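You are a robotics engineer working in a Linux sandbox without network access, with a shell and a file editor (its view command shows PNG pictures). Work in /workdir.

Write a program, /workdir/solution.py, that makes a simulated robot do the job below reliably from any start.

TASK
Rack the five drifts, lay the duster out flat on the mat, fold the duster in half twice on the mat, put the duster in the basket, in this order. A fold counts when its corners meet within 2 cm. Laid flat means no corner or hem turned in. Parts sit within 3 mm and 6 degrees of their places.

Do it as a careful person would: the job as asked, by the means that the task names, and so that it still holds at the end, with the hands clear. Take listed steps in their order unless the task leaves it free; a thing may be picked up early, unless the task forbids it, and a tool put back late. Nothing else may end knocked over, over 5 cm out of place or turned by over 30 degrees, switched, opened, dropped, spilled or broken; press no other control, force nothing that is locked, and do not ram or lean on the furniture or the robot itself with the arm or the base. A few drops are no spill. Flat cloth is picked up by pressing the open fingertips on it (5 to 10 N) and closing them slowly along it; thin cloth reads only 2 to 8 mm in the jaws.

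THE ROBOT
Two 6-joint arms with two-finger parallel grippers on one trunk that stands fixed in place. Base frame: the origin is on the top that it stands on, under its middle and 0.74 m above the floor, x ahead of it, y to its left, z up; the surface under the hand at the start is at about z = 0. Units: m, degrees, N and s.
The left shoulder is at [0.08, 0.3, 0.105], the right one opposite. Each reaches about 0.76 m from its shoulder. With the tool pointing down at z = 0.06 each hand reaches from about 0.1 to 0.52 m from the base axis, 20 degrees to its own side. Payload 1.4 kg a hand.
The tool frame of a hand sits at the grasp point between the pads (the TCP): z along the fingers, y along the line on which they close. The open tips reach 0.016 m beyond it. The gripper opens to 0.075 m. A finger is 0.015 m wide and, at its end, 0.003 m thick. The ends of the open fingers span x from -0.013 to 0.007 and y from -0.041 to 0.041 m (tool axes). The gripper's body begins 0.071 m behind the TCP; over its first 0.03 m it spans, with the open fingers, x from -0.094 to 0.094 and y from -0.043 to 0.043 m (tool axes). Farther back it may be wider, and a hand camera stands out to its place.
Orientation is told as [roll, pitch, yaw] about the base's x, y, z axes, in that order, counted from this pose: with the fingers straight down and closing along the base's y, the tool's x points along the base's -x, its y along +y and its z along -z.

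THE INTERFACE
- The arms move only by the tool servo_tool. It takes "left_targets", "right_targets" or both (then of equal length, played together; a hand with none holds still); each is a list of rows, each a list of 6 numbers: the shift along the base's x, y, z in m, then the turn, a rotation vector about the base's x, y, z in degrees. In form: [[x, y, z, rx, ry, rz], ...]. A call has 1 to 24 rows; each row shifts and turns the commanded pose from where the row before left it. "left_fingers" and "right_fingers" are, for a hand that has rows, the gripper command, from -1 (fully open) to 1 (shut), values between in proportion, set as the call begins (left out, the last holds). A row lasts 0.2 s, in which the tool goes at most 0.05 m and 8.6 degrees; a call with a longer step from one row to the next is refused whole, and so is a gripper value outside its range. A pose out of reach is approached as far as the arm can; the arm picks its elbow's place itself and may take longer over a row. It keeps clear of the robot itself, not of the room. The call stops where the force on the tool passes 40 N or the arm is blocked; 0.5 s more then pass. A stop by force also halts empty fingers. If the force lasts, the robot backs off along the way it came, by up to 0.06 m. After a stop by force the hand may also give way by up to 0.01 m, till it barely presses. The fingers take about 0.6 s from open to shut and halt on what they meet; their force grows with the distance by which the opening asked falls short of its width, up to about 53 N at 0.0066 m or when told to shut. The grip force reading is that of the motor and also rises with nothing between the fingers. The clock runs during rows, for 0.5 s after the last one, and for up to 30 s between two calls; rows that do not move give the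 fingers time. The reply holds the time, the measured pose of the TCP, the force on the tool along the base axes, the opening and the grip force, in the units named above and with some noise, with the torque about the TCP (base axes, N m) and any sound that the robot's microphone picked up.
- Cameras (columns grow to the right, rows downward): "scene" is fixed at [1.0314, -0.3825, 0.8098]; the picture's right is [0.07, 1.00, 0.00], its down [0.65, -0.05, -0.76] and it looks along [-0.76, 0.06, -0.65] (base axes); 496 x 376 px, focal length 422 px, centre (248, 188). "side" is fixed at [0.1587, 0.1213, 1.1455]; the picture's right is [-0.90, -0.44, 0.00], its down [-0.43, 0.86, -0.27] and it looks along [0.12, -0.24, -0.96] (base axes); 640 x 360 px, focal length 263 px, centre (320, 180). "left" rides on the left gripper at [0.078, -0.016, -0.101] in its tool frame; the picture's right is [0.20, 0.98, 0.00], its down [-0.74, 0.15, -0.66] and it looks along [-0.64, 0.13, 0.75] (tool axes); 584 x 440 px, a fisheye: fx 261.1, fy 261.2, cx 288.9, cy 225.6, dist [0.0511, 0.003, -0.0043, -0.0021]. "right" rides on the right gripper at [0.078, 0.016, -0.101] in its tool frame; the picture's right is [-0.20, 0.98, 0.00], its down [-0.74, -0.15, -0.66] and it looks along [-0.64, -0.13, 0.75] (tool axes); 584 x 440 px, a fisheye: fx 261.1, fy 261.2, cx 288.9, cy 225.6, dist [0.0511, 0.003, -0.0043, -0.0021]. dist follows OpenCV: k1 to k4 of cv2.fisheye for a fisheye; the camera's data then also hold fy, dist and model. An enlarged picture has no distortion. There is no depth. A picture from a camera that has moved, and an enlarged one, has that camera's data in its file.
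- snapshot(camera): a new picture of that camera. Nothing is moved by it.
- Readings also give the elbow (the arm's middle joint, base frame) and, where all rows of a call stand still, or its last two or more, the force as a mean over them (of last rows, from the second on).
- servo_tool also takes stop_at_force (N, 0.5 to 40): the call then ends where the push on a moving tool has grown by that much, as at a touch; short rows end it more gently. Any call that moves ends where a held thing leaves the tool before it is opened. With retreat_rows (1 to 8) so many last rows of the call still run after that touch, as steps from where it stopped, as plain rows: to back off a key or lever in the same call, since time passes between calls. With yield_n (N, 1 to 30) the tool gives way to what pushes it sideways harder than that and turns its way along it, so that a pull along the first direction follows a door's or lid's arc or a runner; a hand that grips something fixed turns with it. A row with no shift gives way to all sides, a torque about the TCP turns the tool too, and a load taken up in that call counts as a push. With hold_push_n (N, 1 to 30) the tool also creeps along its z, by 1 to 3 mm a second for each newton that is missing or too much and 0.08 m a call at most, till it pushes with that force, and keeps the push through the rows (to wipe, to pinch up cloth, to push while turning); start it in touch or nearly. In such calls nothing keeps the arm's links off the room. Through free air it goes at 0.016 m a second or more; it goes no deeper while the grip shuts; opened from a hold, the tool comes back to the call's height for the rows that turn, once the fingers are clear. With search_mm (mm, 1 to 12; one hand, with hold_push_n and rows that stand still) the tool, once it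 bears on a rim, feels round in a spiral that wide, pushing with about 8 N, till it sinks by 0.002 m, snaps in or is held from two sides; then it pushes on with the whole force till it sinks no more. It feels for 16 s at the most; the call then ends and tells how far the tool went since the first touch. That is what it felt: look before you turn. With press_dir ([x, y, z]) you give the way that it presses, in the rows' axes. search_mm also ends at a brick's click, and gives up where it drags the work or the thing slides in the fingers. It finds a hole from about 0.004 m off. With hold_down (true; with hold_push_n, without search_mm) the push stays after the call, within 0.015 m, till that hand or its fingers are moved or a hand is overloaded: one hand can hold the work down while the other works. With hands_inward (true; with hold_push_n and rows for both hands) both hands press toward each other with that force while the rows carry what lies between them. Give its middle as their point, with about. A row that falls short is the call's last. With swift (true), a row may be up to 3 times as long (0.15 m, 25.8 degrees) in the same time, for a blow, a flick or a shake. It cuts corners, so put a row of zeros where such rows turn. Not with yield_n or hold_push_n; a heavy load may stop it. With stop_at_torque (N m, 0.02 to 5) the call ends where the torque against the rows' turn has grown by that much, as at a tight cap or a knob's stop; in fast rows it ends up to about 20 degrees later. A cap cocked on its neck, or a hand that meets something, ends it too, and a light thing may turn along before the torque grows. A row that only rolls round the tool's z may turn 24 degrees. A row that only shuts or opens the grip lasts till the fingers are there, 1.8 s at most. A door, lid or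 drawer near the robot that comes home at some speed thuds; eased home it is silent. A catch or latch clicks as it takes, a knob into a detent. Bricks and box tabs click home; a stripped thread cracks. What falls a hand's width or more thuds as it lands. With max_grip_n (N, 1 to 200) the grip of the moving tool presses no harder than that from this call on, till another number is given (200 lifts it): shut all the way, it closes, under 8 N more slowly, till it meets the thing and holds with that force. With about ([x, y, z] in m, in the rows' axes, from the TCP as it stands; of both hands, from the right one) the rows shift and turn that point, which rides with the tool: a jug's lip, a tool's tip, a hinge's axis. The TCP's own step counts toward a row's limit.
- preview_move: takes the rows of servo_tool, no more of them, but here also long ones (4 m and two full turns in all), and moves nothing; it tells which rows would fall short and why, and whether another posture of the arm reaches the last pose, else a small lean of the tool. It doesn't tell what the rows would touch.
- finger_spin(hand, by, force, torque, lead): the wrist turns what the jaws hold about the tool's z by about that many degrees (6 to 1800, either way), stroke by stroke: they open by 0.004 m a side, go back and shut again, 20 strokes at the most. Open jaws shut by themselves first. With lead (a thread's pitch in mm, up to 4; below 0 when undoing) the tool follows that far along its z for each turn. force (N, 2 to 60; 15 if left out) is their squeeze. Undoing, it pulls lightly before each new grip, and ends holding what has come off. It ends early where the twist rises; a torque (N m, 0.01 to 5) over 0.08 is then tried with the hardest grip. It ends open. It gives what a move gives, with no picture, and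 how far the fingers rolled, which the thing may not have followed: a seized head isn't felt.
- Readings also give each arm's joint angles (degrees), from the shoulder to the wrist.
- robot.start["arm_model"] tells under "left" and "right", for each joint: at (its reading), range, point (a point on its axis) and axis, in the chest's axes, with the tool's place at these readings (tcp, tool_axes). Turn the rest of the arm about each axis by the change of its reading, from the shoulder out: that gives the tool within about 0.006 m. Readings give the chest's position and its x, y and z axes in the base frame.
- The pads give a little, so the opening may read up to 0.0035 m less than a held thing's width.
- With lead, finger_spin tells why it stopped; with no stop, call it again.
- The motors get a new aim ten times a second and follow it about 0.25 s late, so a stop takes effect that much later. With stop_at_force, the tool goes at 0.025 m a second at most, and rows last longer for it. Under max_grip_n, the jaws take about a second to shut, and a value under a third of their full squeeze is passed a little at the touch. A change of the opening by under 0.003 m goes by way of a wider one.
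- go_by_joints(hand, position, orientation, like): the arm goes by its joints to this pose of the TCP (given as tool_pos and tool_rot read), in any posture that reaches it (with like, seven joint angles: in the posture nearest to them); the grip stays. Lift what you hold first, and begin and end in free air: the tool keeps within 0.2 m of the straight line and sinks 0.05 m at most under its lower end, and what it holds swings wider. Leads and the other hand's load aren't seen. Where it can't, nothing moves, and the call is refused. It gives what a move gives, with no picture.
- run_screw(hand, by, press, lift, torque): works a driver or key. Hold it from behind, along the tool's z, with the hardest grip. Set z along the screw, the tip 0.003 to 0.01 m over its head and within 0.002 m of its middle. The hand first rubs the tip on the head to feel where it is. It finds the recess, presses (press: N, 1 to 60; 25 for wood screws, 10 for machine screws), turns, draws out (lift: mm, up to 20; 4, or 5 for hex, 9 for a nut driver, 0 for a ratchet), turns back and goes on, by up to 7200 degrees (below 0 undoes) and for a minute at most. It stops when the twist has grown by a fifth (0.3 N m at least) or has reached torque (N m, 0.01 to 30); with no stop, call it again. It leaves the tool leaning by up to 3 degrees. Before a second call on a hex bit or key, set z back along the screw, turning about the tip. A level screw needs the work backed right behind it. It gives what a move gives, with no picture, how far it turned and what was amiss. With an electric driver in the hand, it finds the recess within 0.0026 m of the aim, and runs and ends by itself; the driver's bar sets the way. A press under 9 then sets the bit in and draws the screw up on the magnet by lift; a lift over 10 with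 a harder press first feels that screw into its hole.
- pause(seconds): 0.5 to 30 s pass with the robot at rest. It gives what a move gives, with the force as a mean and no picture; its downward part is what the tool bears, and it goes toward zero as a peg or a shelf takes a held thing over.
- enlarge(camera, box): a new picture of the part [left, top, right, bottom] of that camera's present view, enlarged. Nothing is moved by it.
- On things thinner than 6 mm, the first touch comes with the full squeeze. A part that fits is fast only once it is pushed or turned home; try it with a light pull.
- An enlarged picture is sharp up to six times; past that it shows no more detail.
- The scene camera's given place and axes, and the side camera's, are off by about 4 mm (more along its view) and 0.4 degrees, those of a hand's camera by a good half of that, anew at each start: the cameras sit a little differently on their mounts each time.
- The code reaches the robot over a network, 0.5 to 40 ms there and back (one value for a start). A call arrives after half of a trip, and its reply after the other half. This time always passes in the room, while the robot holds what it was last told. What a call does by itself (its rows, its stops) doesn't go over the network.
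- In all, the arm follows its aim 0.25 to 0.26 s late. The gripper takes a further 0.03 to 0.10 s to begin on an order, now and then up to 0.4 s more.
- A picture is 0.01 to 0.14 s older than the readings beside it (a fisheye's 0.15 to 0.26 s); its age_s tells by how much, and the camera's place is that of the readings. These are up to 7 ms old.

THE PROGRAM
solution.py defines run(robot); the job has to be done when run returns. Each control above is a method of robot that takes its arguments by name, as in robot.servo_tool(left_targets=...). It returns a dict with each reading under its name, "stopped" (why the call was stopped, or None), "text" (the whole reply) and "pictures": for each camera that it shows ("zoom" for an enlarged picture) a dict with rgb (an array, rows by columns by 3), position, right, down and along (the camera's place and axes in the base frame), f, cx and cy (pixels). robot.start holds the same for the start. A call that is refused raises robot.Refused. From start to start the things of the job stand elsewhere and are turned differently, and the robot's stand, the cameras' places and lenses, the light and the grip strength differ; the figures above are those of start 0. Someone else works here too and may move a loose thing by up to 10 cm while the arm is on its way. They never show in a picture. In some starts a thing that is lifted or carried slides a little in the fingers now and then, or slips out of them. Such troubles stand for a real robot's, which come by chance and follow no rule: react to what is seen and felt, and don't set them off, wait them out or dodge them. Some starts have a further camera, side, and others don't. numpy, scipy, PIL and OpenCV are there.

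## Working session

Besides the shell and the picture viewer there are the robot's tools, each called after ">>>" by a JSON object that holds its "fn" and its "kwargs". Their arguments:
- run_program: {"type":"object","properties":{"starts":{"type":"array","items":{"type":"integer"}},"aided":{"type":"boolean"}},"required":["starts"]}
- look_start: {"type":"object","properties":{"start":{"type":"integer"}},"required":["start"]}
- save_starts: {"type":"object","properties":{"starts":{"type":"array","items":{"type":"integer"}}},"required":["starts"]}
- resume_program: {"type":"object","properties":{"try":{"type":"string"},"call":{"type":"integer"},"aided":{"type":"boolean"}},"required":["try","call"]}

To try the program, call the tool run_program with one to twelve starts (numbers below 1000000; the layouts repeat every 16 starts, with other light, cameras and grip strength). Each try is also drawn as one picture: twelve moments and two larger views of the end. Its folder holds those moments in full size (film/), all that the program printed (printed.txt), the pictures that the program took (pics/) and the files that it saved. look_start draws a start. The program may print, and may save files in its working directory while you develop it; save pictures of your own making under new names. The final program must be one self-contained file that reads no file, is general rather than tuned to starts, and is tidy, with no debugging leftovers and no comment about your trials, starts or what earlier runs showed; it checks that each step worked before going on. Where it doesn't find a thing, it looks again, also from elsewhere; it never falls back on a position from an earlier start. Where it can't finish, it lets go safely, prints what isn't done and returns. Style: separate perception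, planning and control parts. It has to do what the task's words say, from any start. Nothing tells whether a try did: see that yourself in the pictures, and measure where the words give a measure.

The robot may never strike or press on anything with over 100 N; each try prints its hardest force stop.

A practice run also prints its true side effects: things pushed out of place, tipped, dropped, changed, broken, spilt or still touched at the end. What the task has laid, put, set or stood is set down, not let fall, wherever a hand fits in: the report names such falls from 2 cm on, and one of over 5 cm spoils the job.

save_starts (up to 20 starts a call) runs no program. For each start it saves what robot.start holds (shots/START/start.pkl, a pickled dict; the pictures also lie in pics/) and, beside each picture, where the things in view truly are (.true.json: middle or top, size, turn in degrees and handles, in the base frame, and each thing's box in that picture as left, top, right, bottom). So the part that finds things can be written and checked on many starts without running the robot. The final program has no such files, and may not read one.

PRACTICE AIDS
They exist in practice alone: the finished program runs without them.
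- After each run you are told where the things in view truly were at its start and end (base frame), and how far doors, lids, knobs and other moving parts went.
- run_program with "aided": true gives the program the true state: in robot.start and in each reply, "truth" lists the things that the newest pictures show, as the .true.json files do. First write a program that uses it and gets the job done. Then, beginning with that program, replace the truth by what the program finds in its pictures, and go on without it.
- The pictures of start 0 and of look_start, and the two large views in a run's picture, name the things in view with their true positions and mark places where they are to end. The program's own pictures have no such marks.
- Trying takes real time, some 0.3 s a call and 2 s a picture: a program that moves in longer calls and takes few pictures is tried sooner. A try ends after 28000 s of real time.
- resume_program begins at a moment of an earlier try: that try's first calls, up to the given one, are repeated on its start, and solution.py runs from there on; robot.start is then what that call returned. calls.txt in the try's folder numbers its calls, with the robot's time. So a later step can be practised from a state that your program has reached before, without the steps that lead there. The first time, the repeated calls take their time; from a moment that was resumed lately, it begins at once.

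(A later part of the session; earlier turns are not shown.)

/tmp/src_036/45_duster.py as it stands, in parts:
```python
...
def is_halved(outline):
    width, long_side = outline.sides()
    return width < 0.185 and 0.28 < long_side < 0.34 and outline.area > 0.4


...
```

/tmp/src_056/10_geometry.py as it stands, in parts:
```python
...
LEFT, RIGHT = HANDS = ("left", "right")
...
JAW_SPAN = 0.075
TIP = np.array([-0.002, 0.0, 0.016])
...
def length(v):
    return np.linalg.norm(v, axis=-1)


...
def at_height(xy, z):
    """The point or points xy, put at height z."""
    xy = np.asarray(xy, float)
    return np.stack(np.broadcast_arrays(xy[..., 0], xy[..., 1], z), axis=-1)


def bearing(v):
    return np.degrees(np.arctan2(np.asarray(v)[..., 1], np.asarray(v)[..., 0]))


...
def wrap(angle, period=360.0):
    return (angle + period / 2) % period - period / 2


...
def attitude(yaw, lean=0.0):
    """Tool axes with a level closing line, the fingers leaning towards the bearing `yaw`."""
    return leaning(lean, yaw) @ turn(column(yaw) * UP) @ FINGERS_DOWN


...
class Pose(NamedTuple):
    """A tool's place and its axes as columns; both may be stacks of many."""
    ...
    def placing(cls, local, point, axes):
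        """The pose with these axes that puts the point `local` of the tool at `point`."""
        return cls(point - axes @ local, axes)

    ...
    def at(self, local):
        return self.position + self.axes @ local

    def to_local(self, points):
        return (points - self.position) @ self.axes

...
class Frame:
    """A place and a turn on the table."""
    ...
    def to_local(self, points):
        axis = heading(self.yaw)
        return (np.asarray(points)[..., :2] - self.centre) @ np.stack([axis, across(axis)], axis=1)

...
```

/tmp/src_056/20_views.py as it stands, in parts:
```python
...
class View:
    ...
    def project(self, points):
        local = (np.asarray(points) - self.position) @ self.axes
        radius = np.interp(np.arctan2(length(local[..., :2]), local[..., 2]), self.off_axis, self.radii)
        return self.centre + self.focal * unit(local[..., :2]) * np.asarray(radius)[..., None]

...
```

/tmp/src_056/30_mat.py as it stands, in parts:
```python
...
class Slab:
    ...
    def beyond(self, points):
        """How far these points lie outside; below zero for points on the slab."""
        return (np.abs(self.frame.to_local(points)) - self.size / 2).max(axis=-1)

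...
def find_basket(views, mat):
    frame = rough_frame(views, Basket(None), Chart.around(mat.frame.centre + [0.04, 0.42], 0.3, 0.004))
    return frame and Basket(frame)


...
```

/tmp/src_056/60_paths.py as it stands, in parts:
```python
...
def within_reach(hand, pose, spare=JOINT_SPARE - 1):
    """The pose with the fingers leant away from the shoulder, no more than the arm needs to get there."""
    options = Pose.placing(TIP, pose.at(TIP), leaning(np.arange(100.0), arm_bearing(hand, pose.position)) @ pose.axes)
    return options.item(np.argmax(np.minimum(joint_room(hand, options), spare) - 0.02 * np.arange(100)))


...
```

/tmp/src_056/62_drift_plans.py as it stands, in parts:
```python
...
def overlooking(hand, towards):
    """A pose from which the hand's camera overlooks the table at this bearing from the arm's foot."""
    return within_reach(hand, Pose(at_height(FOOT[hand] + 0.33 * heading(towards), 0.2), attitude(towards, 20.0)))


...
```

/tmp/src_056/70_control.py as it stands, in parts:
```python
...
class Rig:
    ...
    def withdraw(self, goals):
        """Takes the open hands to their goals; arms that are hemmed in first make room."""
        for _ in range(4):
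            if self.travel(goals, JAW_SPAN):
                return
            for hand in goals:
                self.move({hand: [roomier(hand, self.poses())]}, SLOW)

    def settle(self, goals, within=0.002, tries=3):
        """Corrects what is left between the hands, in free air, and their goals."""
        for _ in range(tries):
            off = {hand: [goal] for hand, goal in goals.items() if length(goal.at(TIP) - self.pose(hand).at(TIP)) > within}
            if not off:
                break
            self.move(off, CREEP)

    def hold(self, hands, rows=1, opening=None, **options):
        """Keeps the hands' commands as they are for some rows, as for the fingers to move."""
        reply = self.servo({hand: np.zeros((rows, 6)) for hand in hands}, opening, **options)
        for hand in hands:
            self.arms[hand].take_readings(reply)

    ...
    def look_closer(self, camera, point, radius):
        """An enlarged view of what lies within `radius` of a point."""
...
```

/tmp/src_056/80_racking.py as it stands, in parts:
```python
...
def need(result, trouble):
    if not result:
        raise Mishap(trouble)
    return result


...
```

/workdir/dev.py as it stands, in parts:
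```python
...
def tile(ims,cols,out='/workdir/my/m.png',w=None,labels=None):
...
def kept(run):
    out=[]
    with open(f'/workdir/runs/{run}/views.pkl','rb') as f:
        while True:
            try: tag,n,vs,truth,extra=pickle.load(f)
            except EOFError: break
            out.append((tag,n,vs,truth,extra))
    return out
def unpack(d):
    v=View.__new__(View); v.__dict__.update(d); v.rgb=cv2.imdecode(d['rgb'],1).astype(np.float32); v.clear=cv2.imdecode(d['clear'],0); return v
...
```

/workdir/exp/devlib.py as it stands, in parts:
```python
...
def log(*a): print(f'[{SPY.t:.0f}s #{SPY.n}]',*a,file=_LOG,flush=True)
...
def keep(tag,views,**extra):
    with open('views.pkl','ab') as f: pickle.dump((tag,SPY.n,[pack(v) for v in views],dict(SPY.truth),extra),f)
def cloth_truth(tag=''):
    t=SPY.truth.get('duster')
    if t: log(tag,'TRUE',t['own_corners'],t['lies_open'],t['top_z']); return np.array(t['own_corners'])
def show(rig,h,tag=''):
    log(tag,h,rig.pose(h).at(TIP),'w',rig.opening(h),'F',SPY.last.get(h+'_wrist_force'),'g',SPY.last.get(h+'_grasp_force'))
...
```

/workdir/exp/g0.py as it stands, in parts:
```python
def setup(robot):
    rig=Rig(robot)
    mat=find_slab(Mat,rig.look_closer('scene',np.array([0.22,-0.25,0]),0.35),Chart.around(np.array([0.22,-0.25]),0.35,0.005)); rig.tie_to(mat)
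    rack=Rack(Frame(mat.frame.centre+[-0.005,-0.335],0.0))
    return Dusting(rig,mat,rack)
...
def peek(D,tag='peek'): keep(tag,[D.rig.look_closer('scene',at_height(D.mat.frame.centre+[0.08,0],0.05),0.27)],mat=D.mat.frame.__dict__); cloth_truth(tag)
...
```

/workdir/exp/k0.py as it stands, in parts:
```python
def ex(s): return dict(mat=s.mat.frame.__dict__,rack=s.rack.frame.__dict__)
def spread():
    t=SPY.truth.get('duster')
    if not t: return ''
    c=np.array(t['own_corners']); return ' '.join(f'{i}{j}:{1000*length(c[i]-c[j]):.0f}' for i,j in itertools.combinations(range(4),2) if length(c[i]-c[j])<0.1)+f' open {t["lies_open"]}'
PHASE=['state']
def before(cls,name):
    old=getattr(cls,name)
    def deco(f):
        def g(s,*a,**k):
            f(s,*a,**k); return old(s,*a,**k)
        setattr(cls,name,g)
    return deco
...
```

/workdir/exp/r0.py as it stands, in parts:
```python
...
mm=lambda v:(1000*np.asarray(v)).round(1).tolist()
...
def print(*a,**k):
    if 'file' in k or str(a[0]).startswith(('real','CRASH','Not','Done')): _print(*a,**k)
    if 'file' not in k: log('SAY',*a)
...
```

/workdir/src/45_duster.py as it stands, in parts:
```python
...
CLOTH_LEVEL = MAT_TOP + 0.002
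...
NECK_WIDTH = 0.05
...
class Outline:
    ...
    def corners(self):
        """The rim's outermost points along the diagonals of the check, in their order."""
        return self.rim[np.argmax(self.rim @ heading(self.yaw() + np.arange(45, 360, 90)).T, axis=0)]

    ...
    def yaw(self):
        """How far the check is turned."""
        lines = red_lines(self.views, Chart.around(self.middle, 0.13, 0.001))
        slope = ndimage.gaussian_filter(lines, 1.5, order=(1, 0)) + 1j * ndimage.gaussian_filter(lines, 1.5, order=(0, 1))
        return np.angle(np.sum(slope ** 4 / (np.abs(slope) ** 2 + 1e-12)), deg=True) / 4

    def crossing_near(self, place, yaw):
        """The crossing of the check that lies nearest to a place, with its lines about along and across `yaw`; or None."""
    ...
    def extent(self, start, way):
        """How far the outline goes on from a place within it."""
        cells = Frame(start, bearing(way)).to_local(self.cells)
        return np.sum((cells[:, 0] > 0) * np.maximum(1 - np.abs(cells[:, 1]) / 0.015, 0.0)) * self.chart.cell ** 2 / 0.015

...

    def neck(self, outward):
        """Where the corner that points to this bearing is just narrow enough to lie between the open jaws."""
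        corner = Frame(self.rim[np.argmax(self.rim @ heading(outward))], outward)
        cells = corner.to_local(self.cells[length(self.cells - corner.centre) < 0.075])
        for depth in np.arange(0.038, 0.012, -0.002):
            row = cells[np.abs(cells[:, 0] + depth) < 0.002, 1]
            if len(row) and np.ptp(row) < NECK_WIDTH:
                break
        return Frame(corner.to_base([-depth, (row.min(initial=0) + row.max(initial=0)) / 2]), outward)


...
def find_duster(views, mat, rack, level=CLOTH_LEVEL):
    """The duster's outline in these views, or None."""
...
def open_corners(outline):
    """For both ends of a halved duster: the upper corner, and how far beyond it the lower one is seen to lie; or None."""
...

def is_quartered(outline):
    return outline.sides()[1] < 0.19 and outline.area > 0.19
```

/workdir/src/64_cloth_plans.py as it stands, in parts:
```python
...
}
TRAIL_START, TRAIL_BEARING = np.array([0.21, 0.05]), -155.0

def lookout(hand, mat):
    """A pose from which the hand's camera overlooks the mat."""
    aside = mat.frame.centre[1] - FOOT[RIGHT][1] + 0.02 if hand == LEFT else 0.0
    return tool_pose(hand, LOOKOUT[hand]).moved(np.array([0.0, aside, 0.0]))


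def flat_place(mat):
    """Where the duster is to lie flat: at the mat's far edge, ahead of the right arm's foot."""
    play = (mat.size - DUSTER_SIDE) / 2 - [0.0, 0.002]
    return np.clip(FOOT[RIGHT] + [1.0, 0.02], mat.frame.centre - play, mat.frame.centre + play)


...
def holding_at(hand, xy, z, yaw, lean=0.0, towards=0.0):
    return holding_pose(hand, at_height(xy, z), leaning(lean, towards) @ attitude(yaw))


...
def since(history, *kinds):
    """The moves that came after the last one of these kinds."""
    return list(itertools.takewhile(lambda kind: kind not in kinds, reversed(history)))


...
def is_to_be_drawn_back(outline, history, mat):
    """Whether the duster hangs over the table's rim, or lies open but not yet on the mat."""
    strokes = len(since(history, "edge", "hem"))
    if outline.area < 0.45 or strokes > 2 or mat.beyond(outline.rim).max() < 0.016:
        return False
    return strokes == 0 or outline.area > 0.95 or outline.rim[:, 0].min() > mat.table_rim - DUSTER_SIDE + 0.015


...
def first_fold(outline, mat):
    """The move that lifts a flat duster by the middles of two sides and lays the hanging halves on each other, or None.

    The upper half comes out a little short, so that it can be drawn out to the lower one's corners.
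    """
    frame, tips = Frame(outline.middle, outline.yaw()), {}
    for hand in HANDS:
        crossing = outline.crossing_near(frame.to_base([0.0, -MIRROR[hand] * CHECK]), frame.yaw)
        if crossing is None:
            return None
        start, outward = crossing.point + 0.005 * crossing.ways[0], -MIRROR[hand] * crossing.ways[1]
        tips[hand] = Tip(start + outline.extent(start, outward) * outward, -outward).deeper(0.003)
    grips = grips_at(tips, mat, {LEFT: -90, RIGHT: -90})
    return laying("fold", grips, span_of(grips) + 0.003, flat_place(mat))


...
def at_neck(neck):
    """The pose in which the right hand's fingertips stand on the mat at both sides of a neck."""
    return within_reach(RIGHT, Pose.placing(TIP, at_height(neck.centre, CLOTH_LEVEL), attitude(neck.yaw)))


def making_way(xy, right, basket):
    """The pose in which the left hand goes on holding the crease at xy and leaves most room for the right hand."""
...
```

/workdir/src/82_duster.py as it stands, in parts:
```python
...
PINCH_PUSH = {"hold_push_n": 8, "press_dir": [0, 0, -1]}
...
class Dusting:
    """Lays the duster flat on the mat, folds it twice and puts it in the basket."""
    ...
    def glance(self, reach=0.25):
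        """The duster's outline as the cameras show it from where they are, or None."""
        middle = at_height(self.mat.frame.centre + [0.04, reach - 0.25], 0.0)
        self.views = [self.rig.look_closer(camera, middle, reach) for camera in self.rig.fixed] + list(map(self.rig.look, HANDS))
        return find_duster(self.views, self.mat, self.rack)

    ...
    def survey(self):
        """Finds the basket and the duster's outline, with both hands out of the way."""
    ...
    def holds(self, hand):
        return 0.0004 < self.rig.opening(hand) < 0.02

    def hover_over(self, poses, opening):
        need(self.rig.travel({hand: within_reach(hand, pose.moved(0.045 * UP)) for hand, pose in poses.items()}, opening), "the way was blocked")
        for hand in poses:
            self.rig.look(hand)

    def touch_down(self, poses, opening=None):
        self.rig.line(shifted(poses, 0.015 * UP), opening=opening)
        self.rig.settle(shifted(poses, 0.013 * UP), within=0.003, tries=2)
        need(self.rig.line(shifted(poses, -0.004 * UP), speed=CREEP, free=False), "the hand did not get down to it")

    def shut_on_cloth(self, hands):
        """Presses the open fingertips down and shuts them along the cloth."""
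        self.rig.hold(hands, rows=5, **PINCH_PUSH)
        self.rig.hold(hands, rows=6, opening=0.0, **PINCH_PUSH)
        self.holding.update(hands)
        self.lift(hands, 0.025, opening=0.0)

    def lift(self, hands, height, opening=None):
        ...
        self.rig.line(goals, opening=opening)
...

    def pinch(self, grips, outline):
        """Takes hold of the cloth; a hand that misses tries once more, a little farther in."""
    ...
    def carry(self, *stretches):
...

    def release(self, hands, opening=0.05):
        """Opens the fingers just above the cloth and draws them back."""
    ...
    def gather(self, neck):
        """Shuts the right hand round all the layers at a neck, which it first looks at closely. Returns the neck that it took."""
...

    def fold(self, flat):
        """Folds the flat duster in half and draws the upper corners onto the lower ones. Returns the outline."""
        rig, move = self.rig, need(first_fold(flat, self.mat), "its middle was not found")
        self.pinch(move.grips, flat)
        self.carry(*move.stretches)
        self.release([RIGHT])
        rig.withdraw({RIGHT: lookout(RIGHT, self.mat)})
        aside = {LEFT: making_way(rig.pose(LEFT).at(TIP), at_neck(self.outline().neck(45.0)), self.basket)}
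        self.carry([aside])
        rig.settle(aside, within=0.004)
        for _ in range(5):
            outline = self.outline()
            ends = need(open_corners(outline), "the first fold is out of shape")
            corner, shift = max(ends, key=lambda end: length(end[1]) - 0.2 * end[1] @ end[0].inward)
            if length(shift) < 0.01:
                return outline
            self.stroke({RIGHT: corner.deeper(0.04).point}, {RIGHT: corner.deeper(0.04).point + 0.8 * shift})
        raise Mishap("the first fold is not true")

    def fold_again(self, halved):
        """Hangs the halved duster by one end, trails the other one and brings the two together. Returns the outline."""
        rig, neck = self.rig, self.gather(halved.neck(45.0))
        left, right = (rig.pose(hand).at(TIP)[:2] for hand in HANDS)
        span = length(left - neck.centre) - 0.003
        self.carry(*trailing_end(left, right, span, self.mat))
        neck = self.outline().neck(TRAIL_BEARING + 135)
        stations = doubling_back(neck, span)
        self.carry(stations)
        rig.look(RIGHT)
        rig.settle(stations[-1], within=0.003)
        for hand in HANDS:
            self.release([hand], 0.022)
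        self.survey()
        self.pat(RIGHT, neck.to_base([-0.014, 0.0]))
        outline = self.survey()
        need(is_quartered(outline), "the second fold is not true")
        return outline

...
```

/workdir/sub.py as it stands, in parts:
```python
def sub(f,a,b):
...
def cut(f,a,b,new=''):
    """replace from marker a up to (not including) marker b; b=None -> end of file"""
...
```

```bash
cd /workdir && python3 - <<'E'
from sub import *
f='src/64_cloth_plans.py'
sub(f,'''    strokes = len(since(history, "edge", "hem"))
    if outline.area < 0.45 or strokes > 2 or mat.beyond(outline.rim).max() < 0.016:
        return False
    return strokes == 0 or''','''    strokes = since(history, "edge", "hem")
    if outline.area < 0.45 or strokes not in ([], ["back"], ["back", "back"]) or mat.beyond(outline.rim).max() < 0.016:
        return False
    return not strokes or''')
sub(f,'''    """The move that lifts a flat duster by the middles of two sides and lays the hanging halves on each other, or None.

    The upper half comes out a little short, so that it can be drawn out to the lower one's corners.
    """''','''    """The move that lifts a flat duster by the middles of two sides and lays the hanging halves on each other, or None."""''')
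sub(f,'crossing.point + 0.005 * crossing.ways[0]','crossing.point + FOLD_LEAD * crossing.ways[0]')
sub(f,'TRAIL_START, TRAIL_BEARING =','FOLD_LEAD = 0.002\nTRAIL_START, TRAIL_BEARING =')
f='src/82_duster.py'
cut(f,'    def fold(self, flat):','    def fold_again','''    def fold(self, flat):
        """Folds the flat duster in half; the left hand keeps its hold on the crease. Returns the outline."""
        rig, move = self.rig, need(first_fold(flat, self.mat), "its middle was not found")
        self.history.append(move.kind)
        self.pinch(move.grips, flat)
        self.carry(*move.stretches)
        self.release([RIGHT])
        rig.withdraw({RIGHT: lookout(RIGHT, self.mat)})
        outline = self.outline()
        need(is_halved(outline), "the first fold is not true")
        aside = {LEFT: making_way(rig.pose(LEFT).at(TIP), at_neck(outline.neck(45.0)), self.basket)}
        self.carry([aside])
        rig.settle(aside, within=0.004)
        return self.outline()

''')
sub(f,'''        rig, neck = self.rig, self.gather(halved.neck(45.0))
''','''        self.history.append("second fold")
        rig, neck = self.rig, self.gather(halved.neck(45.0))
''')
f='src/45_duster.py'
sub(f,'''def is_quartered(outline):''','''def is_halved(outline):
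    ends = open_corners(outline)
    return ends and all(length(shift) < 0.014 for _, shift in ends)


def is_quartered(outline):''')
sub(f,'''    def neck(self, outward):''','''    def neck(self, outward, width=NECK_WIDTH):''')
sub(f,'np.ptp(row) < NECK_WIDTH','np.ptp(row) < width')
E
cat > exp/v0.py <<'E'
VAR=dict(G=0)
def gather_v(self, neck):
    rig=self.rig; G=VAR['G'] if PHASE[0]=='fold_again' else 0
    lean=16 if G==3 else 0
    def pose(neck): return within_reach(RIGHT, Pose.placing(TIP, at_height(neck.centre, CLOTH_LEVEL+0.00015*lean), attitude(neck.yaw,lean)))
    def aim(neck,width,level):
        view = rig.look_closer(RIGHT, at_height(neck.centre, CLOTH_LEVEL), 0.08); keep('aim',[view],**ex(self))
        return need(find_duster([view], self.mat, self.rack, level), "it is not where it was").neck(neck.yaw,width)
    self.hover_over({RIGHT: pose(neck)}, JAW_SPAN)
    n0=neck=aim(neck,0.07 if G==3 else 0.05,CLOTH_LEVEL+0.004)
    self.touch_down({RIGHT: pose(neck)})
    if G==2:
        rig.hold([RIGHT], rows=3, **PINCH_PUSH); rig.hold([RIGHT], rows=5, opening=0.016, **PINCH_PUSH)
        keep('tip',[rig.look_closer('scene',rig.pose(RIGHT).at(TIP),0.08)]); cloth_truth('NARROW')
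        rig.hold([RIGHT], rows=2, opening=JAW_SPAN); self.lift([RIGHT],0.04)
        neck=aim(neck,0.056,CLOTH_LEVEL+0.004); cloth_truth('OPENED'); log('  deeper',mm(n0.to_local(neck.centre)))
        self.touch_down({RIGHT: pose(neck)})
    self.shut_on_cloth([RIGHT])
    need(self.holds(RIGHT), "the fingers missed its corner")
    keep('tip',[rig.look_closer('scene',rig.pose(RIGHT).at(TIP),0.08)]); c=cloth_truth('GATHERED')
    log('GATHER',G,mm(neck.centre),[mm(at_height(Frame(rig.pose(RIGHT).at(TIP)[:2],neck.yaw).to_local(p),p[2]-rig.pose(RIGHT).at(TIP)[2])) for p in c if length(p[:2]-neck.centre)<0.08])
    return neck
Dusting.gather=gather_v
E
cat > exp/v1.py <<'E'
def main(robot):
    D=setup(robot); D.holding={LEFT}; D.glance(); D.basket=find_basket(D.views+list(map(D.rig.look,D.rig.fixed)),D.mat)
    VAR['G']=GG
    try: D.fold_again(D.outline())
    except Mishap as e: print('Not',e)
@before(Dusting,'release')
def _(s,hands,*a):
    if PHASE[0]=='fold_again' and LEFT in hands: peek(s); show(s.rig,RIGHT); show(s.rig,LEFT)
E
echo GG=2 > exp/gg.py; ./mk r0 g0 k0 v0 gg v1; cat exp/n3.py
```

```text
def main(robot):
    D=setup(robot)
    try: D.holding={LEFT}; o=D.outline(); D.basket=find_basket(D.views+list(map(D.rig.look,D.rig.fixed)),D.mat); D.fold_again(o)
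    except Mishap as e: print('Not',e)
@before(Dusting,'release')
def _(s,hands,*a):
    if PHASE[0]=='fold_again': s.glance(); keep('tip',[s.rig.look_closer(RIGHT,s.rig.pose(RIGHT).at(TIP),0.07)],**ex(s)); show(s.rig,RIGHT); show(s.rig,LEFT)
```

>>> {"fn": "resume_program", "kwargs": {"try": "050_start102", "call": 441, "aided": true}}

```text
start 102: the program ran to its end; ended at 669 s after 79 calls; force stops 0; side effects: none; picture: runs/057_start102/film.png
truly, at the start (base frame, m): red bearing drift middle [0.347, -0.655, 0.025], turned -113.0 degrees; purple bearing drift middle [0.392, -0.455, 0.025], turned -76.0 degrees; blue bearing drift middle [0.327, -0.498, 0.025], turned 173.0 degrees; green bearing drift middle [0.408, -0.546, 0.025], turned 87.0 degrees; orange bearing drift middle [0.295, -0.696, 0.025], turned -63.0 degrees; duster middle [0.183, -0.155, 0.027], its own corners [[0.144, -0.205, 0.004], [0.087, -0.149, 0.005], [0.217, -0.168, 0.067], [0.267, -0.205, 0.004]], 19% lying open; mat top [0.22, -0.2, 0.003], turned 90.0 degrees; cloth basket top [0.261, 0.221, 0.004], turned 83.0 degrees; basket middle [0.261, 0.221, 0.02], turned 83.0 degrees; clipboard middle [-0.105, -0.62, 0.009], turned 176.0 degrees
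truly, at the end (base frame, m): red bearing drift middle [0.227, -0.583, 0.033], turned -121.0 degrees; purple bearing drift middle [0.227, -0.535, 0.033], turned -101.0 degrees; blue bearing drift middle [0.227, -0.487, 0.033], turned 164.0 degrees; green bearing drift middle [0.175, -0.563, 0.033], turned 62.0 degrees; orange bearing drift middle [0.175, -0.507, 0.033], turned -43.0 degrees; duster middle [0.336, -0.279, 0.012], its own corners [[0.435, -0.324, 0.003], [0.398, -0.346, 0.004], [0.431, -0.304, 0.009], [0.417, -0.313, 0.004]], 26% lying open; mat top [0.22, -0.2, 0.003], turned 90.0 degrees; cloth basket top [0.261, 0.221, 0.004], turned 83.0 degrees; basket middle [0.261, 0.221, 0.02], turned 83.0 degrees
real 203 cpu 8
```

```bash
cd /workdir && ./show 4 380
```

```text
057_start102
[579s #7] STATE TRUE [[0.419, -0.103, 0.009], [0.42, -0.106, 0.004], [0.416, -0.423, 0.004], [0.417, -0.418, 0.012]] 0.5 0.024
[579s #7]   area 0.51 [161.2, 318.7] 01:6 23:9 open 0.5 [([264.2, -425.1], 0.28), ([420.2, -426.6], 0.28), ([403.7, -110.1], 0.35), ([280.7, -110.1], 0.18), ([268.7, -159
[579s #13] STATE TRUE [[0.419, -0.103, 0.009], [0.42, -0.106, 0.004], [0.416, -0.423, 0.004], [0.417, -0.418, 0.012]] 0.5 0.024
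[579s #13]   area 0.51 [159.6, 318.2] 01:6 23:9 open 0.5 [([264.2, -425.1], 0.28), ([417.2, -428.1], 0.29), ([411.2, -117.6], 0.34), ([286.7, -110.1], 0.21), ([268.7, -15
[579s #13] PHASE fold_again 01:6 23:9 open 0.5
[598s #25] NARROW TRUE [[0.416, -0.114, 0.018], [0.407, -0.115, 0.004], [0.416, -0.423, 0.004], [0.417, -0.418, 0.011]] 0.49 0.03
[603s #30] OPENED TRUE [[0.416, -0.106, 0.017], [0.413, -0.115, 0.004], [0.416, -0.423, 0.004], [0.417, -0.418, 0.011]] 0.49 0.029
[603s #30]   deeper [-8.8, -6.4]
[617s #40]   shut {'right': (0.0033, 55.1)}
[617s #41] GATHERED TRUE [[0.405, -0.114, 0.038], [0.395, -0.121, 0.037], [0.421, -0.415, 0.004], [0.422, -0.407, 0.009]] 0.46 0.063
[617s #41] GATHER 2 [403.7, -131.2] [[18.8, 2.0, 4.0], [6.7, 4.1, 3.0]]
[625s #47] STATE TRUE [[0.26, -0.344, 0.138], [0.25, -0.336, 0.138], [0.43, -0.298, 0.01], [0.417, -0.312, 0.004]] 0.33 0.165
[625s #47]   area 0.34 [165.2, 217.6] 01:13 23:20 open 0.33
[635s #53] peek TRUE [[0.425, -0.298, 0.023], [0.413, -0.294, 0.025], [0.431, -0.297, 0.013], [0.417, -0.312, 0.004]] 0.24 0.054
[635s #53]  right [ 0.409 -0.298  0.02 ] w 0.0031 F [-4.3, 7.5, 0.5] g 54.9
[635s #53]  left [ 0.356 -0.203  0.039] w 0.0029 F [2.1, -9.1, -1.3] g 8.7
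[648s #62] STATE TRUE [[0.439, -0.33, 0.024], [0.398, -0.337, 0.004], [0.431, -0.304, 0.009], [0.417, -0.313, 0.004]] 0.26 0.043
[648s #62]   area 0.26 [163.1, 184.4] 01:46 02:31 03:34 12:47 13:31 23:17 open 0.26
[668s #77] STATE TRUE [[0.435, -0.324, 0.003], [0.398, -0.346, 0.004], [0.431, -0.304, 0.009], [0.417, -0.313, 0.004]] 0.26 0.038
[668s #77]   area 0.27 [163.4, 186.5] 01:43 02:21 03:21 12:54 13:38 23:17 open 0.26
```

View /workdir/my/m.png

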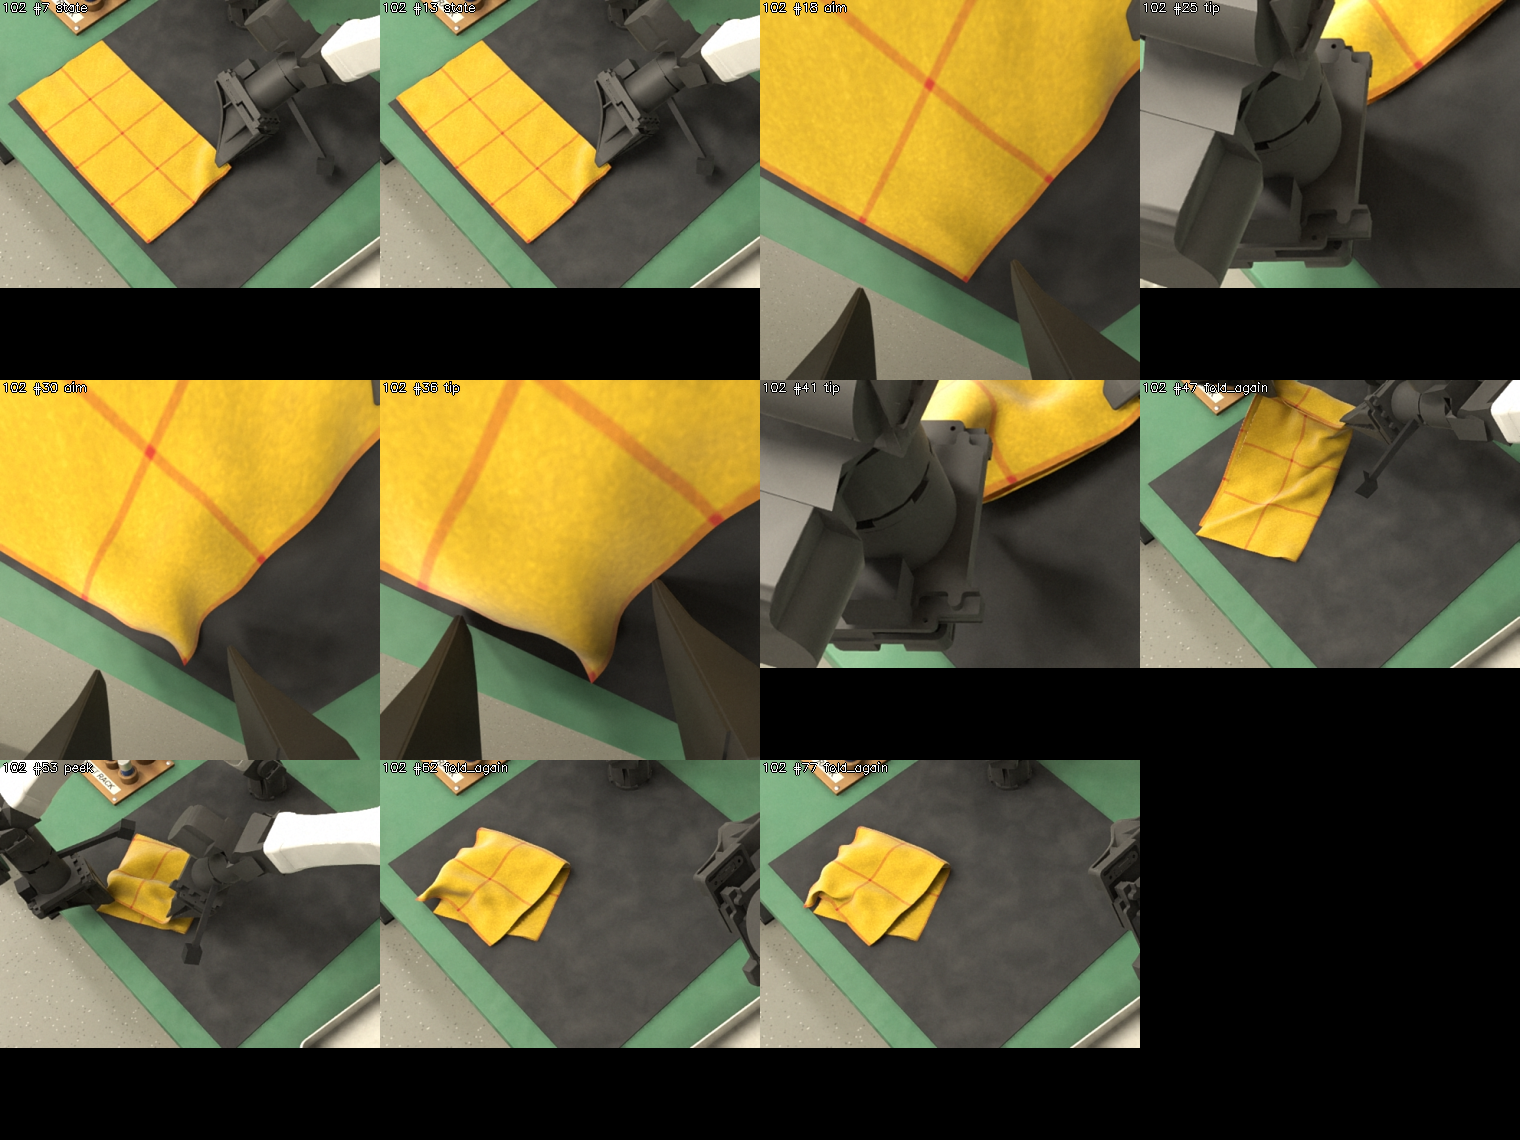

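```bash
cd /workdir
cat > exp/w1.py <<'E'
def zoom(D,tag='z',r=0.16):
    p=D.rig.pose(RIGHT).at(TIP)*[1,1,0.5]
    keep(tag,[D.rig.look_closer('scene',p,r)]); keep(tag,[D.rig.look_closer(LEFT,p,r)]); cloth_truth(tag); log(spread())
def main(robot):
    D=setup(robot); rig=D.rig; D.holding={LEFT}; D.release([LEFT]); o=D.survey(); PHASE[0]='x'
    cr=o.crossing_near(o.middle,o.yaw()); a,b=cr.ways; yaw=bearing(a)
    near,far=o.extent(cr.point,-a),o.extent(cr.point,a); log('cross',cr.point,yaw,near,far,o.extent(cr.point,b),o.extent(cr.point,-b))
    def take(p,w):
        P={RIGHT:Pose.placing(TIP,at_height(p,CLOTH_LEVEL),attitude(yaw))}
        D.hover_over(P,JAW_SPAN); D.touch_down(P,w); D.shut_on_cloth([RIGHT])
    take(cr.point-(near-0.018)*a,0.072); zoom(D)
    D.release([RIGHT])
    mid=cr.point+0.005*a
    take(mid,0.06); zoom(D)
    def st(dy,z,lean): return {RIGHT:holding_at(RIGHT,mid+[-0.02,dy],z,yaw,lean,-90)}
    D.carry([st(0,0.1,0)]); zoom(D)
    D.carry([st(-0.05,0.17,0)]); zoom(D)
    D.carry([st(-0.04,0.135,10),st(0.02,0.09,30),st(0.11,0.04,45),st(0.14,0.015,45)]); zoom(D)
    D.release([RIGHT]); D.survey()
E
./mk r0 g0 k0 w1
```

```text
(no output)
```

>>> {"fn": "resume_program", "kwargs": {"try": "050_start102", "call": 441, "aided": true}}

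```text
start 102: the program ran to its end; ended at 642 s after 59 calls; force stops 0; side effects: none; picture: runs/058_start102/film.png
truly, at the start (base frame, m): red bearing drift middle [0.347, -0.655, 0.025], turned -113.0 degrees; purple bearing drift middle [0.392, -0.455, 0.025], turned -76.0 degrees; blue bearing drift middle [0.327, -0.498, 0.025], turned 173.0 degrees; green bearing drift middle [0.408, -0.546, 0.025], turned 87.0 degrees; orange bearing drift middle [0.295, -0.696, 0.025], turned -63.0 degrees; duster middle [0.183, -0.155, 0.027], its own corners [[0.144, -0.205, 0.004], [0.087, -0.149, 0.005], [0.217, -0.168, 0.067], [0.267, -0.205, 0.004]], 19% lying open; mat top [0.22, -0.2, 0.003], turned 90.0 degrees; cloth basket top [0.261, 0.221, 0.004], turned 83.0 degrees; basket middle [0.261, 0.221, 0.02], turned 83.0 degrees; clipboard middle [-0.105, -0.62, 0.009], turned 176.0 degrees
truly, at the end (base frame, m): red bearing drift middle [0.227, -0.583, 0.033], turned -121.0 degrees; purple bearing drift middle [0.227, -0.535, 0.033], turned -101.0 degrees; blue bearing drift middle [0.227, -0.487, 0.033], turned 164.0 degrees; green bearing drift middle [0.175, -0.563, 0.033], turned 62.0 degrees; orange bearing drift middle [0.175, -0.507, 0.033], turned -43.0 degrees; duster middle [0.329, -0.208, 0.016], its own corners [[0.414, -0.216, 0.004], [0.312, -0.177, 0.004], [0.359, -0.359, 0.004], [0.418, -0.221, 0.006]], 28% lying open; mat top [0.22, -0.2, 0.003], turned 90.0 degrees; cloth basket top [0.261, 0.221, 0.004], turned 83.0 degrees; basket middle [0.261, 0.221, 0.02], turned 83.0 degrees
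real 95 cpu 5
```

```bash
cd /workdir && ./show 5 320
```

```text
058_start102
[587s #10] STATE TRUE [[0.419, -0.103, 0.009], [0.42, -0.106, 0.004], [0.416, -0.423, 0.004], [0.417, -0.418, 0.012]] 0.51 0.012
[587s #10]   area 0.53 [160.5, 324.0] 01:6 23:9 open 0.51 [([268.7, -426.6], 0.31), ([420.2, -426.6], 0.28), ([423.2, -107.1], 0.25), ([265.7, -110.1], 0.29)]
[587s #12] cross [ 0.344 -0.267] 0.3132736089794799 0.07800116591229429 0.08100121075507484 0.16051153355871076 0.1608094966430649
[607s #21]   shut {'right': (0.0022, 55.4)}
[607s #24] z TRUE [[0.398, -0.127, 0.008], [0.407, -0.105, 0.004], [0.407, -0.422, 0.004], [0.404, -0.389, 0.009]] 0.45 0.056
[607s #24] 01:24 23:34 open 0.45
[625s #35]   shut {'right': (0.0026, 6.3)}
[625s #38] z TRUE [[0.41, -0.164, 0.008], [0.407, -0.105, 0.004], [0.407, -0.422, 0.004], [0.404, -0.369, 0.006]] 0.43 0.065
[625s #38] 01:59 23:53 open 0.43
[627s #42] z TRUE [[0.411, -0.248, 0.012], [0.401, -0.107, 0.004], [0.407, -0.422, 0.004], [0.402, -0.292, 0.006]] 0.39 0.129
[627s #42] 03:45 open 0.39
[629s #46] z TRUE [[0.403, -0.305, 0.081], [0.311, -0.177, 0.004], [0.398, -0.425, 0.004], [0.407, -0.327, 0.074]] 0.26 0.207
[629s #46] 03:23 open 0.26
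[633s #50] z TRUE [[0.414, -0.216, 0.004], [0.312, -0.177, 0.004], [0.359, -0.359, 0.004], [0.417, -0.221, 0.006]] 0.27 0.052
[633s #50] 03:6 open 0.27
[642s #57] STATE TRUE [[0.414, -0.216, 0.004], [0.312, -0.177, 0.004], [0.359, -0.359, 0.004], [0.418, -0.221, 0.006]] 0.28 0.047
[642s #57]   area 0.29 [167.5, 261.5] 03:7 open 0.28
```

View /workdir/my/m.png

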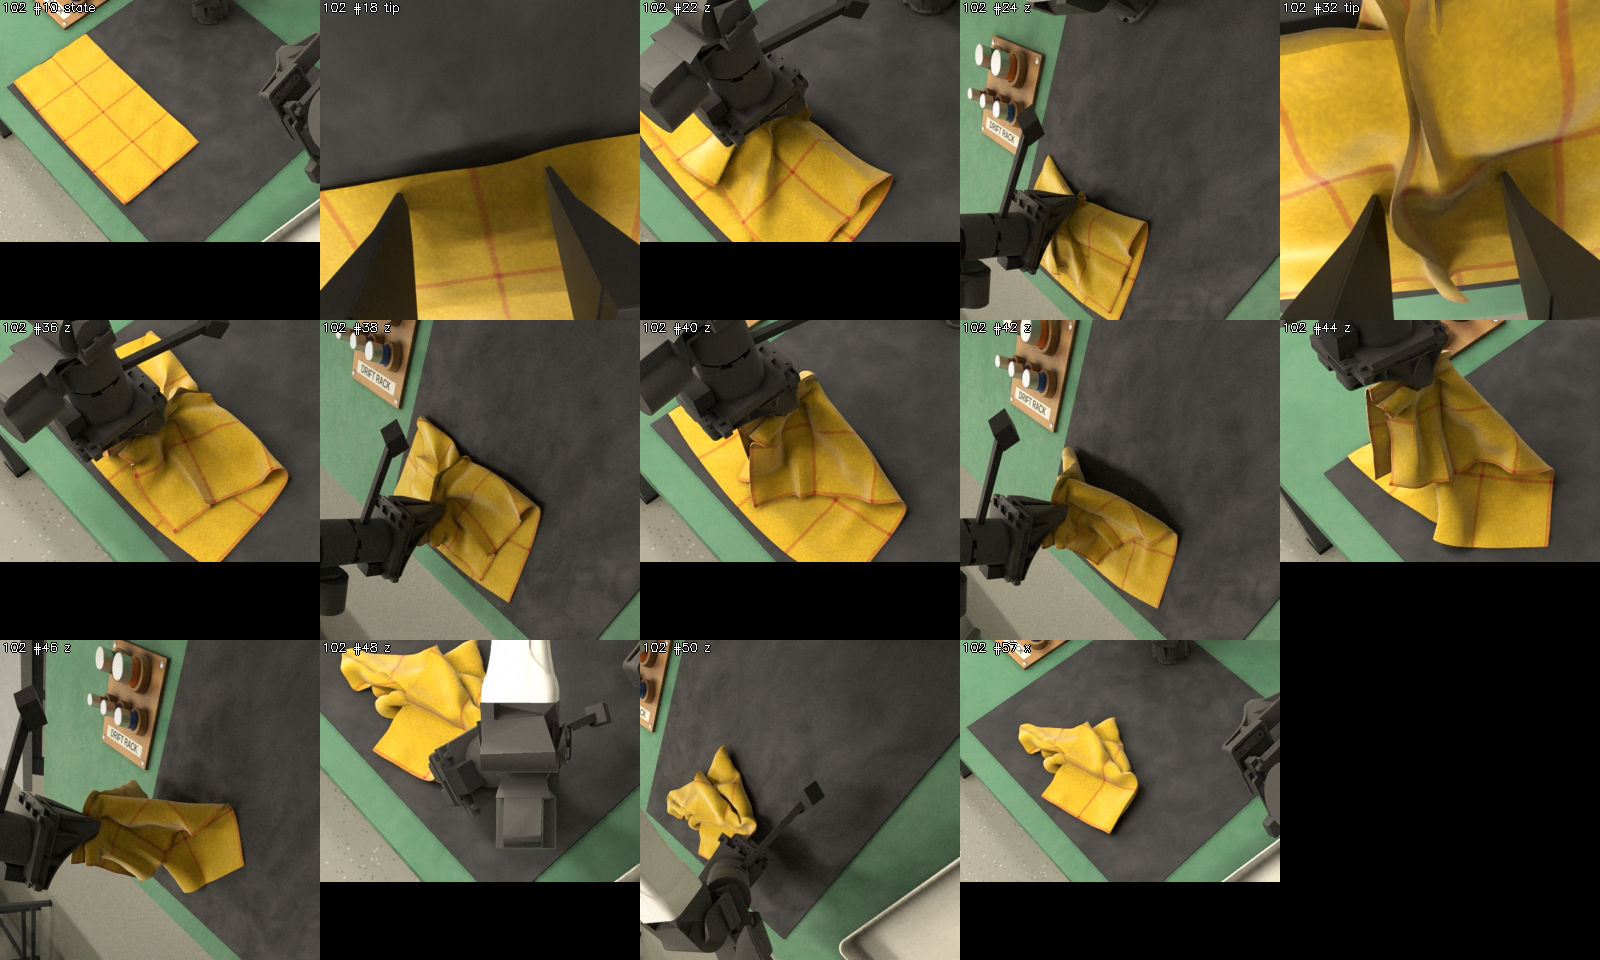

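```bash
cd /workdir
cat > exp/w0.py <<'E'
def zoom(D,tag='z',r=0.2,cams=('scene',),p=None):
    p=at_height(flat_place(D.mat)+[0.06,0],0.04) if p is None else p
    for c in cams: keep(tag,[D.rig.look_closer(c,p,r)])
    cloth_truth(tag); log(spread())
E
cat > exp/w2.py <<'E'
FOLD_LEAD=0.005
def main(robot):
    D=setup(robot); rig=D.rig; flat=D.survey(); PHASE[0]='state'
    move=first_fold(flat,D.mat); D.pinch(move.grips,flat); D.carry(*move.stretches); zoom(D); log('BOTH HOLD')
    l,r=(rig.pose(h).at(TIP)[:2] for h in HANDS)
    D.release([LEFT]); rig.withdraw({LEFT:overlooking(LEFT,0)})
    mid=(l+r)/2; R=length(l-r)/2; y0=wrap(move.grips[RIGHT].yaw); log(l,r,y0)
    def st(a): return {RIGHT:holding_at(RIGHT,mid+[0.015+0.02*np.sin(np.radians(a)),-R*np.cos(np.radians(a))],0.018+(R-0.03)*np.sin(np.radians(a)),y0+a)}
    for aa in ((20,45),(70,90),(110,135),(160,180)):
        D.carry([st(a) for a in aa]); zoom(D,cams=('scene',LEFT))
    D.release([RIGHT]); D.survey(); zoom(D,cams=('scene',RIGHT))
E
./mk r0 g0 k0 w0 w2
```

```text
(no output)
```

>>> {"fn": "resume_program", "kwargs": {"try": "049_start102", "call": 401, "aided": true}}

```text
start 102: the program ran to its end; ended at 600 s after 56 calls; force stops 0; side effects: none; picture: runs/059_start102/film.png
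truly, at the start (base frame, m): red bearing drift middle [0.347, -0.655, 0.025], turned -113.0 degrees; purple bearing drift middle [0.392, -0.455, 0.025], turned -76.0 degrees; blue bearing drift middle [0.327, -0.498, 0.025], turned 173.0 degrees; green bearing drift middle [0.408, -0.546, 0.025], turned 87.0 degrees; orange bearing drift middle [0.295, -0.696, 0.025], turned -63.0 degrees; duster middle [0.183, -0.155, 0.027], its own corners [[0.144, -0.205, 0.004], [0.087, -0.149, 0.005], [0.217, -0.168, 0.067], [0.267, -0.205, 0.004]], 19% lying open; mat top [0.22, -0.2, 0.003], turned 90.0 degrees; cloth basket top [0.261, 0.221, 0.004], turned 83.0 degrees; basket middle [0.261, 0.221, 0.02], turned 83.0 degrees; clipboard middle [-0.105, -0.62, 0.009], turned 176.0 degrees
truly, at the end (base frame, m): red bearing drift middle [0.227, -0.583, 0.033], turned -121.0 degrees; purple bearing drift middle [0.227, -0.535, 0.033], turned -101.0 degrees; blue bearing drift middle [0.227, -0.487, 0.033], turned 163.0 degrees; green bearing drift middle [0.175, -0.563, 0.033], turned 62.0 degrees; orange bearing drift middle [0.175, -0.507, 0.033], turned -43.0 degrees; duster middle [0.335, -0.184, 0.011], its own corners [[0.403, -0.102, 0.009], [0.404, -0.105, 0.004], [0.398, -0.187, 0.007], [0.391, -0.198, 0.011]], 23% lying open; mat top [0.22, -0.2, 0.003], turned 90.0 degrees; cloth basket top [0.261, 0.221, 0.004], turned 83.0 degrees; basket middle [0.261, 0.221, 0.02], turned 83.0 degrees
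real 83 cpu 6
```

```bash
cd /workdir && ./show 5 320
```

```text
059_start102
[541s #8] STATE TRUE [[0.445, -0.101, 0.004], [0.127, -0.115, 0.004], [0.144, -0.428, 0.009], [0.459, -0.415, 0.002]] 1.0 0.01
[541s #8]   area 1.04 [321.0, 322.3]  open 1.0 [([153.7, -434.0], 0.29), ([464.2, -411.5], 0.31), ([447.7, -105.5], 0.28), ([132.7, -120.5], 0.29)]
[541s #10] MOVED fold True {'left': ([294.7, -135.6], -86, 15, 0.055, 14), 'right': ([309.6, -404.7], -88, 0, 0.055, 7)}
[562s #21]   shut {'left': (0.0026, 13.6), 'right': (0.0022, 55.0)}
[569s #24] z TRUE [[0.403, -0.102, 0.009], [0.404, -0.105, 0.004], [0.411, -0.423, 0.004], [0.413, -0.42, 0.011]] 0.49 0.042
[569s #24] 01:6 23:8 open 0.49
[569s #24] BOTH HOLD
[576s #27] [ 0.264 -0.137] [ 0.273 -0.407] -87.99649315742944
[580s #31] z TRUE [[0.403, -0.103, 0.009], [0.404, -0.105, 0.004], [0.39, -0.42, 0.004], [0.391, -0.417, 0.007]] 0.46 0.08
[580s #31] 01:5 23:4 open 0.46
[582s #35] z TRUE [[0.403, -0.102, 0.009], [0.404, -0.105, 0.004], [0.313, -0.37, 0.018], [0.326, -0.365, 0.015]] 0.34 0.133
[582s #35] 01:6 23:14 open 0.34
[585s #39] z TRUE [[0.403, -0.102, 0.009], [0.404, -0.105, 0.004], [0.38, -0.262, 0.016], [0.374, -0.266, 0.012]] 0.26 0.098
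[585s #39] 01:6 23:8 open 0.26
[587s #43] z TRUE [[0.403, -0.102, 0.009], [0.404, -0.105, 0.004], [0.398, -0.187, 0.007], [0.389, -0.197, 0.01]] 0.23 0.039
[587s #43] 01:6 02:85 03:96 12:82 13:93 23:14 open 0.23
[599s #51] STATE TRUE [[0.403, -0.102, 0.009], [0.404, -0.105, 0.004], [0.398, -0.187, 0.007], [0.391, -0.198, 0.011]] 0.23 0.038
[599s #51]   area 0.24 [147.5, 163.6] 01:6 02:85 03:97 12:82 13:94 23:14 open 0.23 [([257.2, -242.0], 0.32), ([413.2, -251.0], 0.3), ([407.2, -107.0], 0.29), ([249.7, -11
[599s #56] z TRUE [[0.403, -0.102, 0.009], [0.404, -0.105, 0.004], [0.398, -0.187, 0.007], [0.391, -0.198, 0.011]] 0.23 0.038
[599s #56] 01:6 02:85 03:97 12:82 13:94 23:14 open 0.23
```

View /workdir/my/m.png

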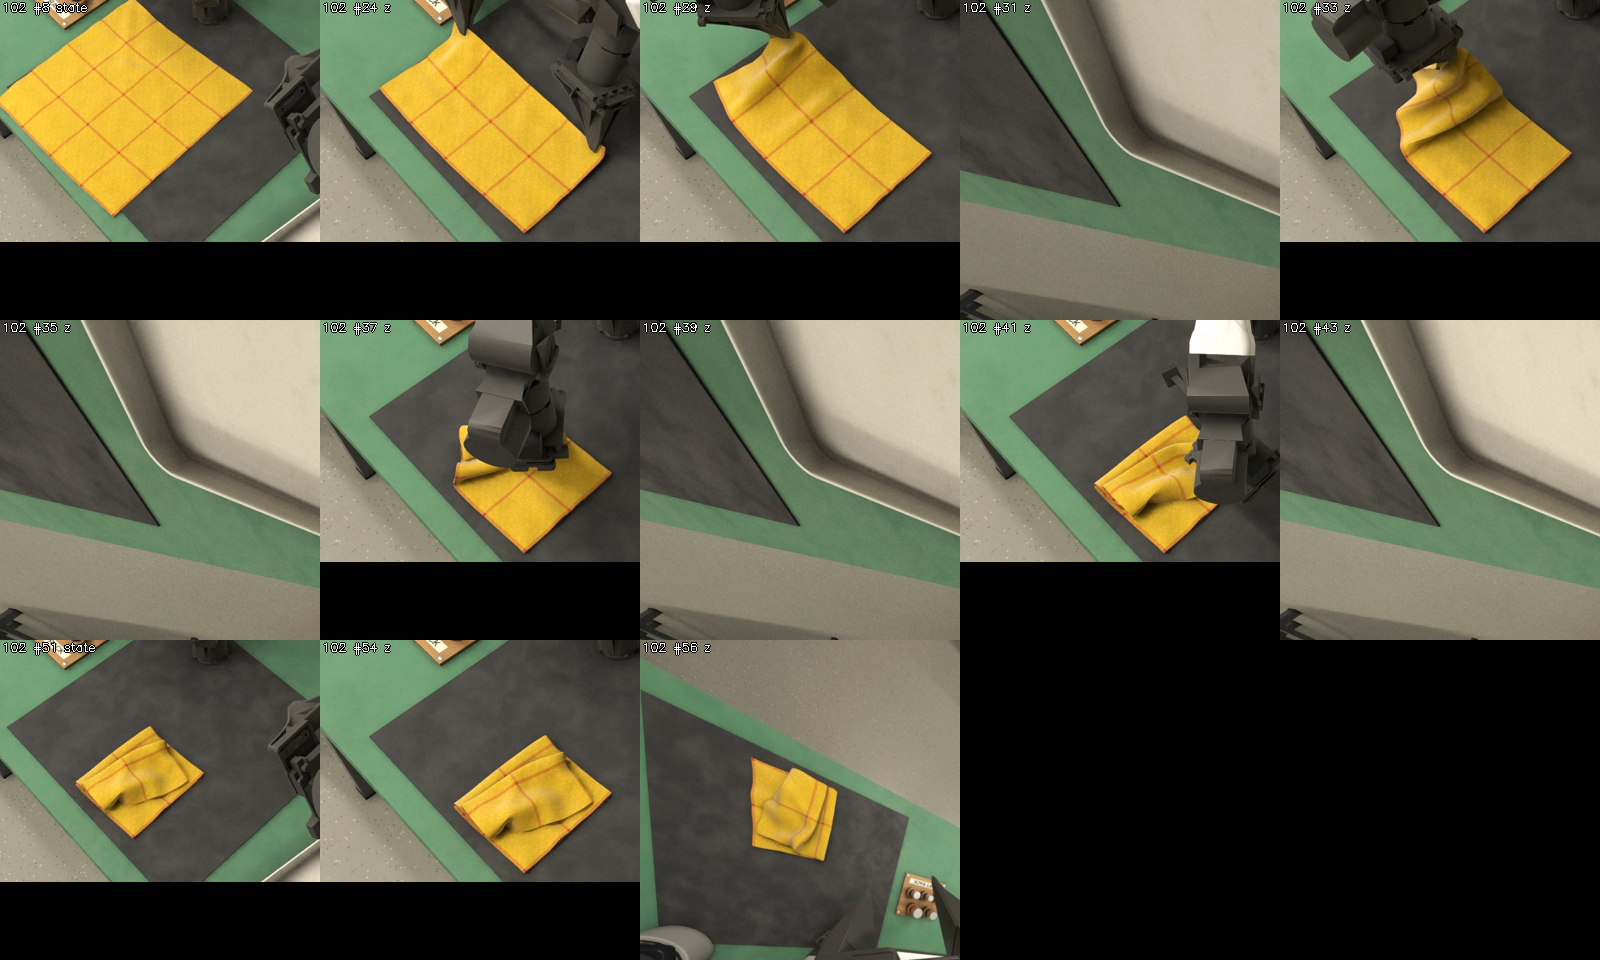

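```bash
cd /workdir && python3 - <<'E'
from dev import *
K=kept('059_start102')
I=[]
for tag,n,vs,tr,ex in K:
    if n in (33,37,54,56):
        v=unpack(vs[0]); p=v.project(np.array([0.33,-0.2 if n>40 else -0.27,0.02])).astype(int); r=int(v.rgb.shape[1]*(0.22 if n!=56 else 0.2)*(1.3 if n<40 else 1))
        I.append(cv2.resize(np.pad(v.rgb,((r,r),(r,r),(0,0)))[p[1]:p[1]+2*r,p[0]:p[0]+2*r],(600,600),interpolation=cv2.INTER_CUBIC))
tile(I,4,w=400)
E
```

```text
(no output)
```

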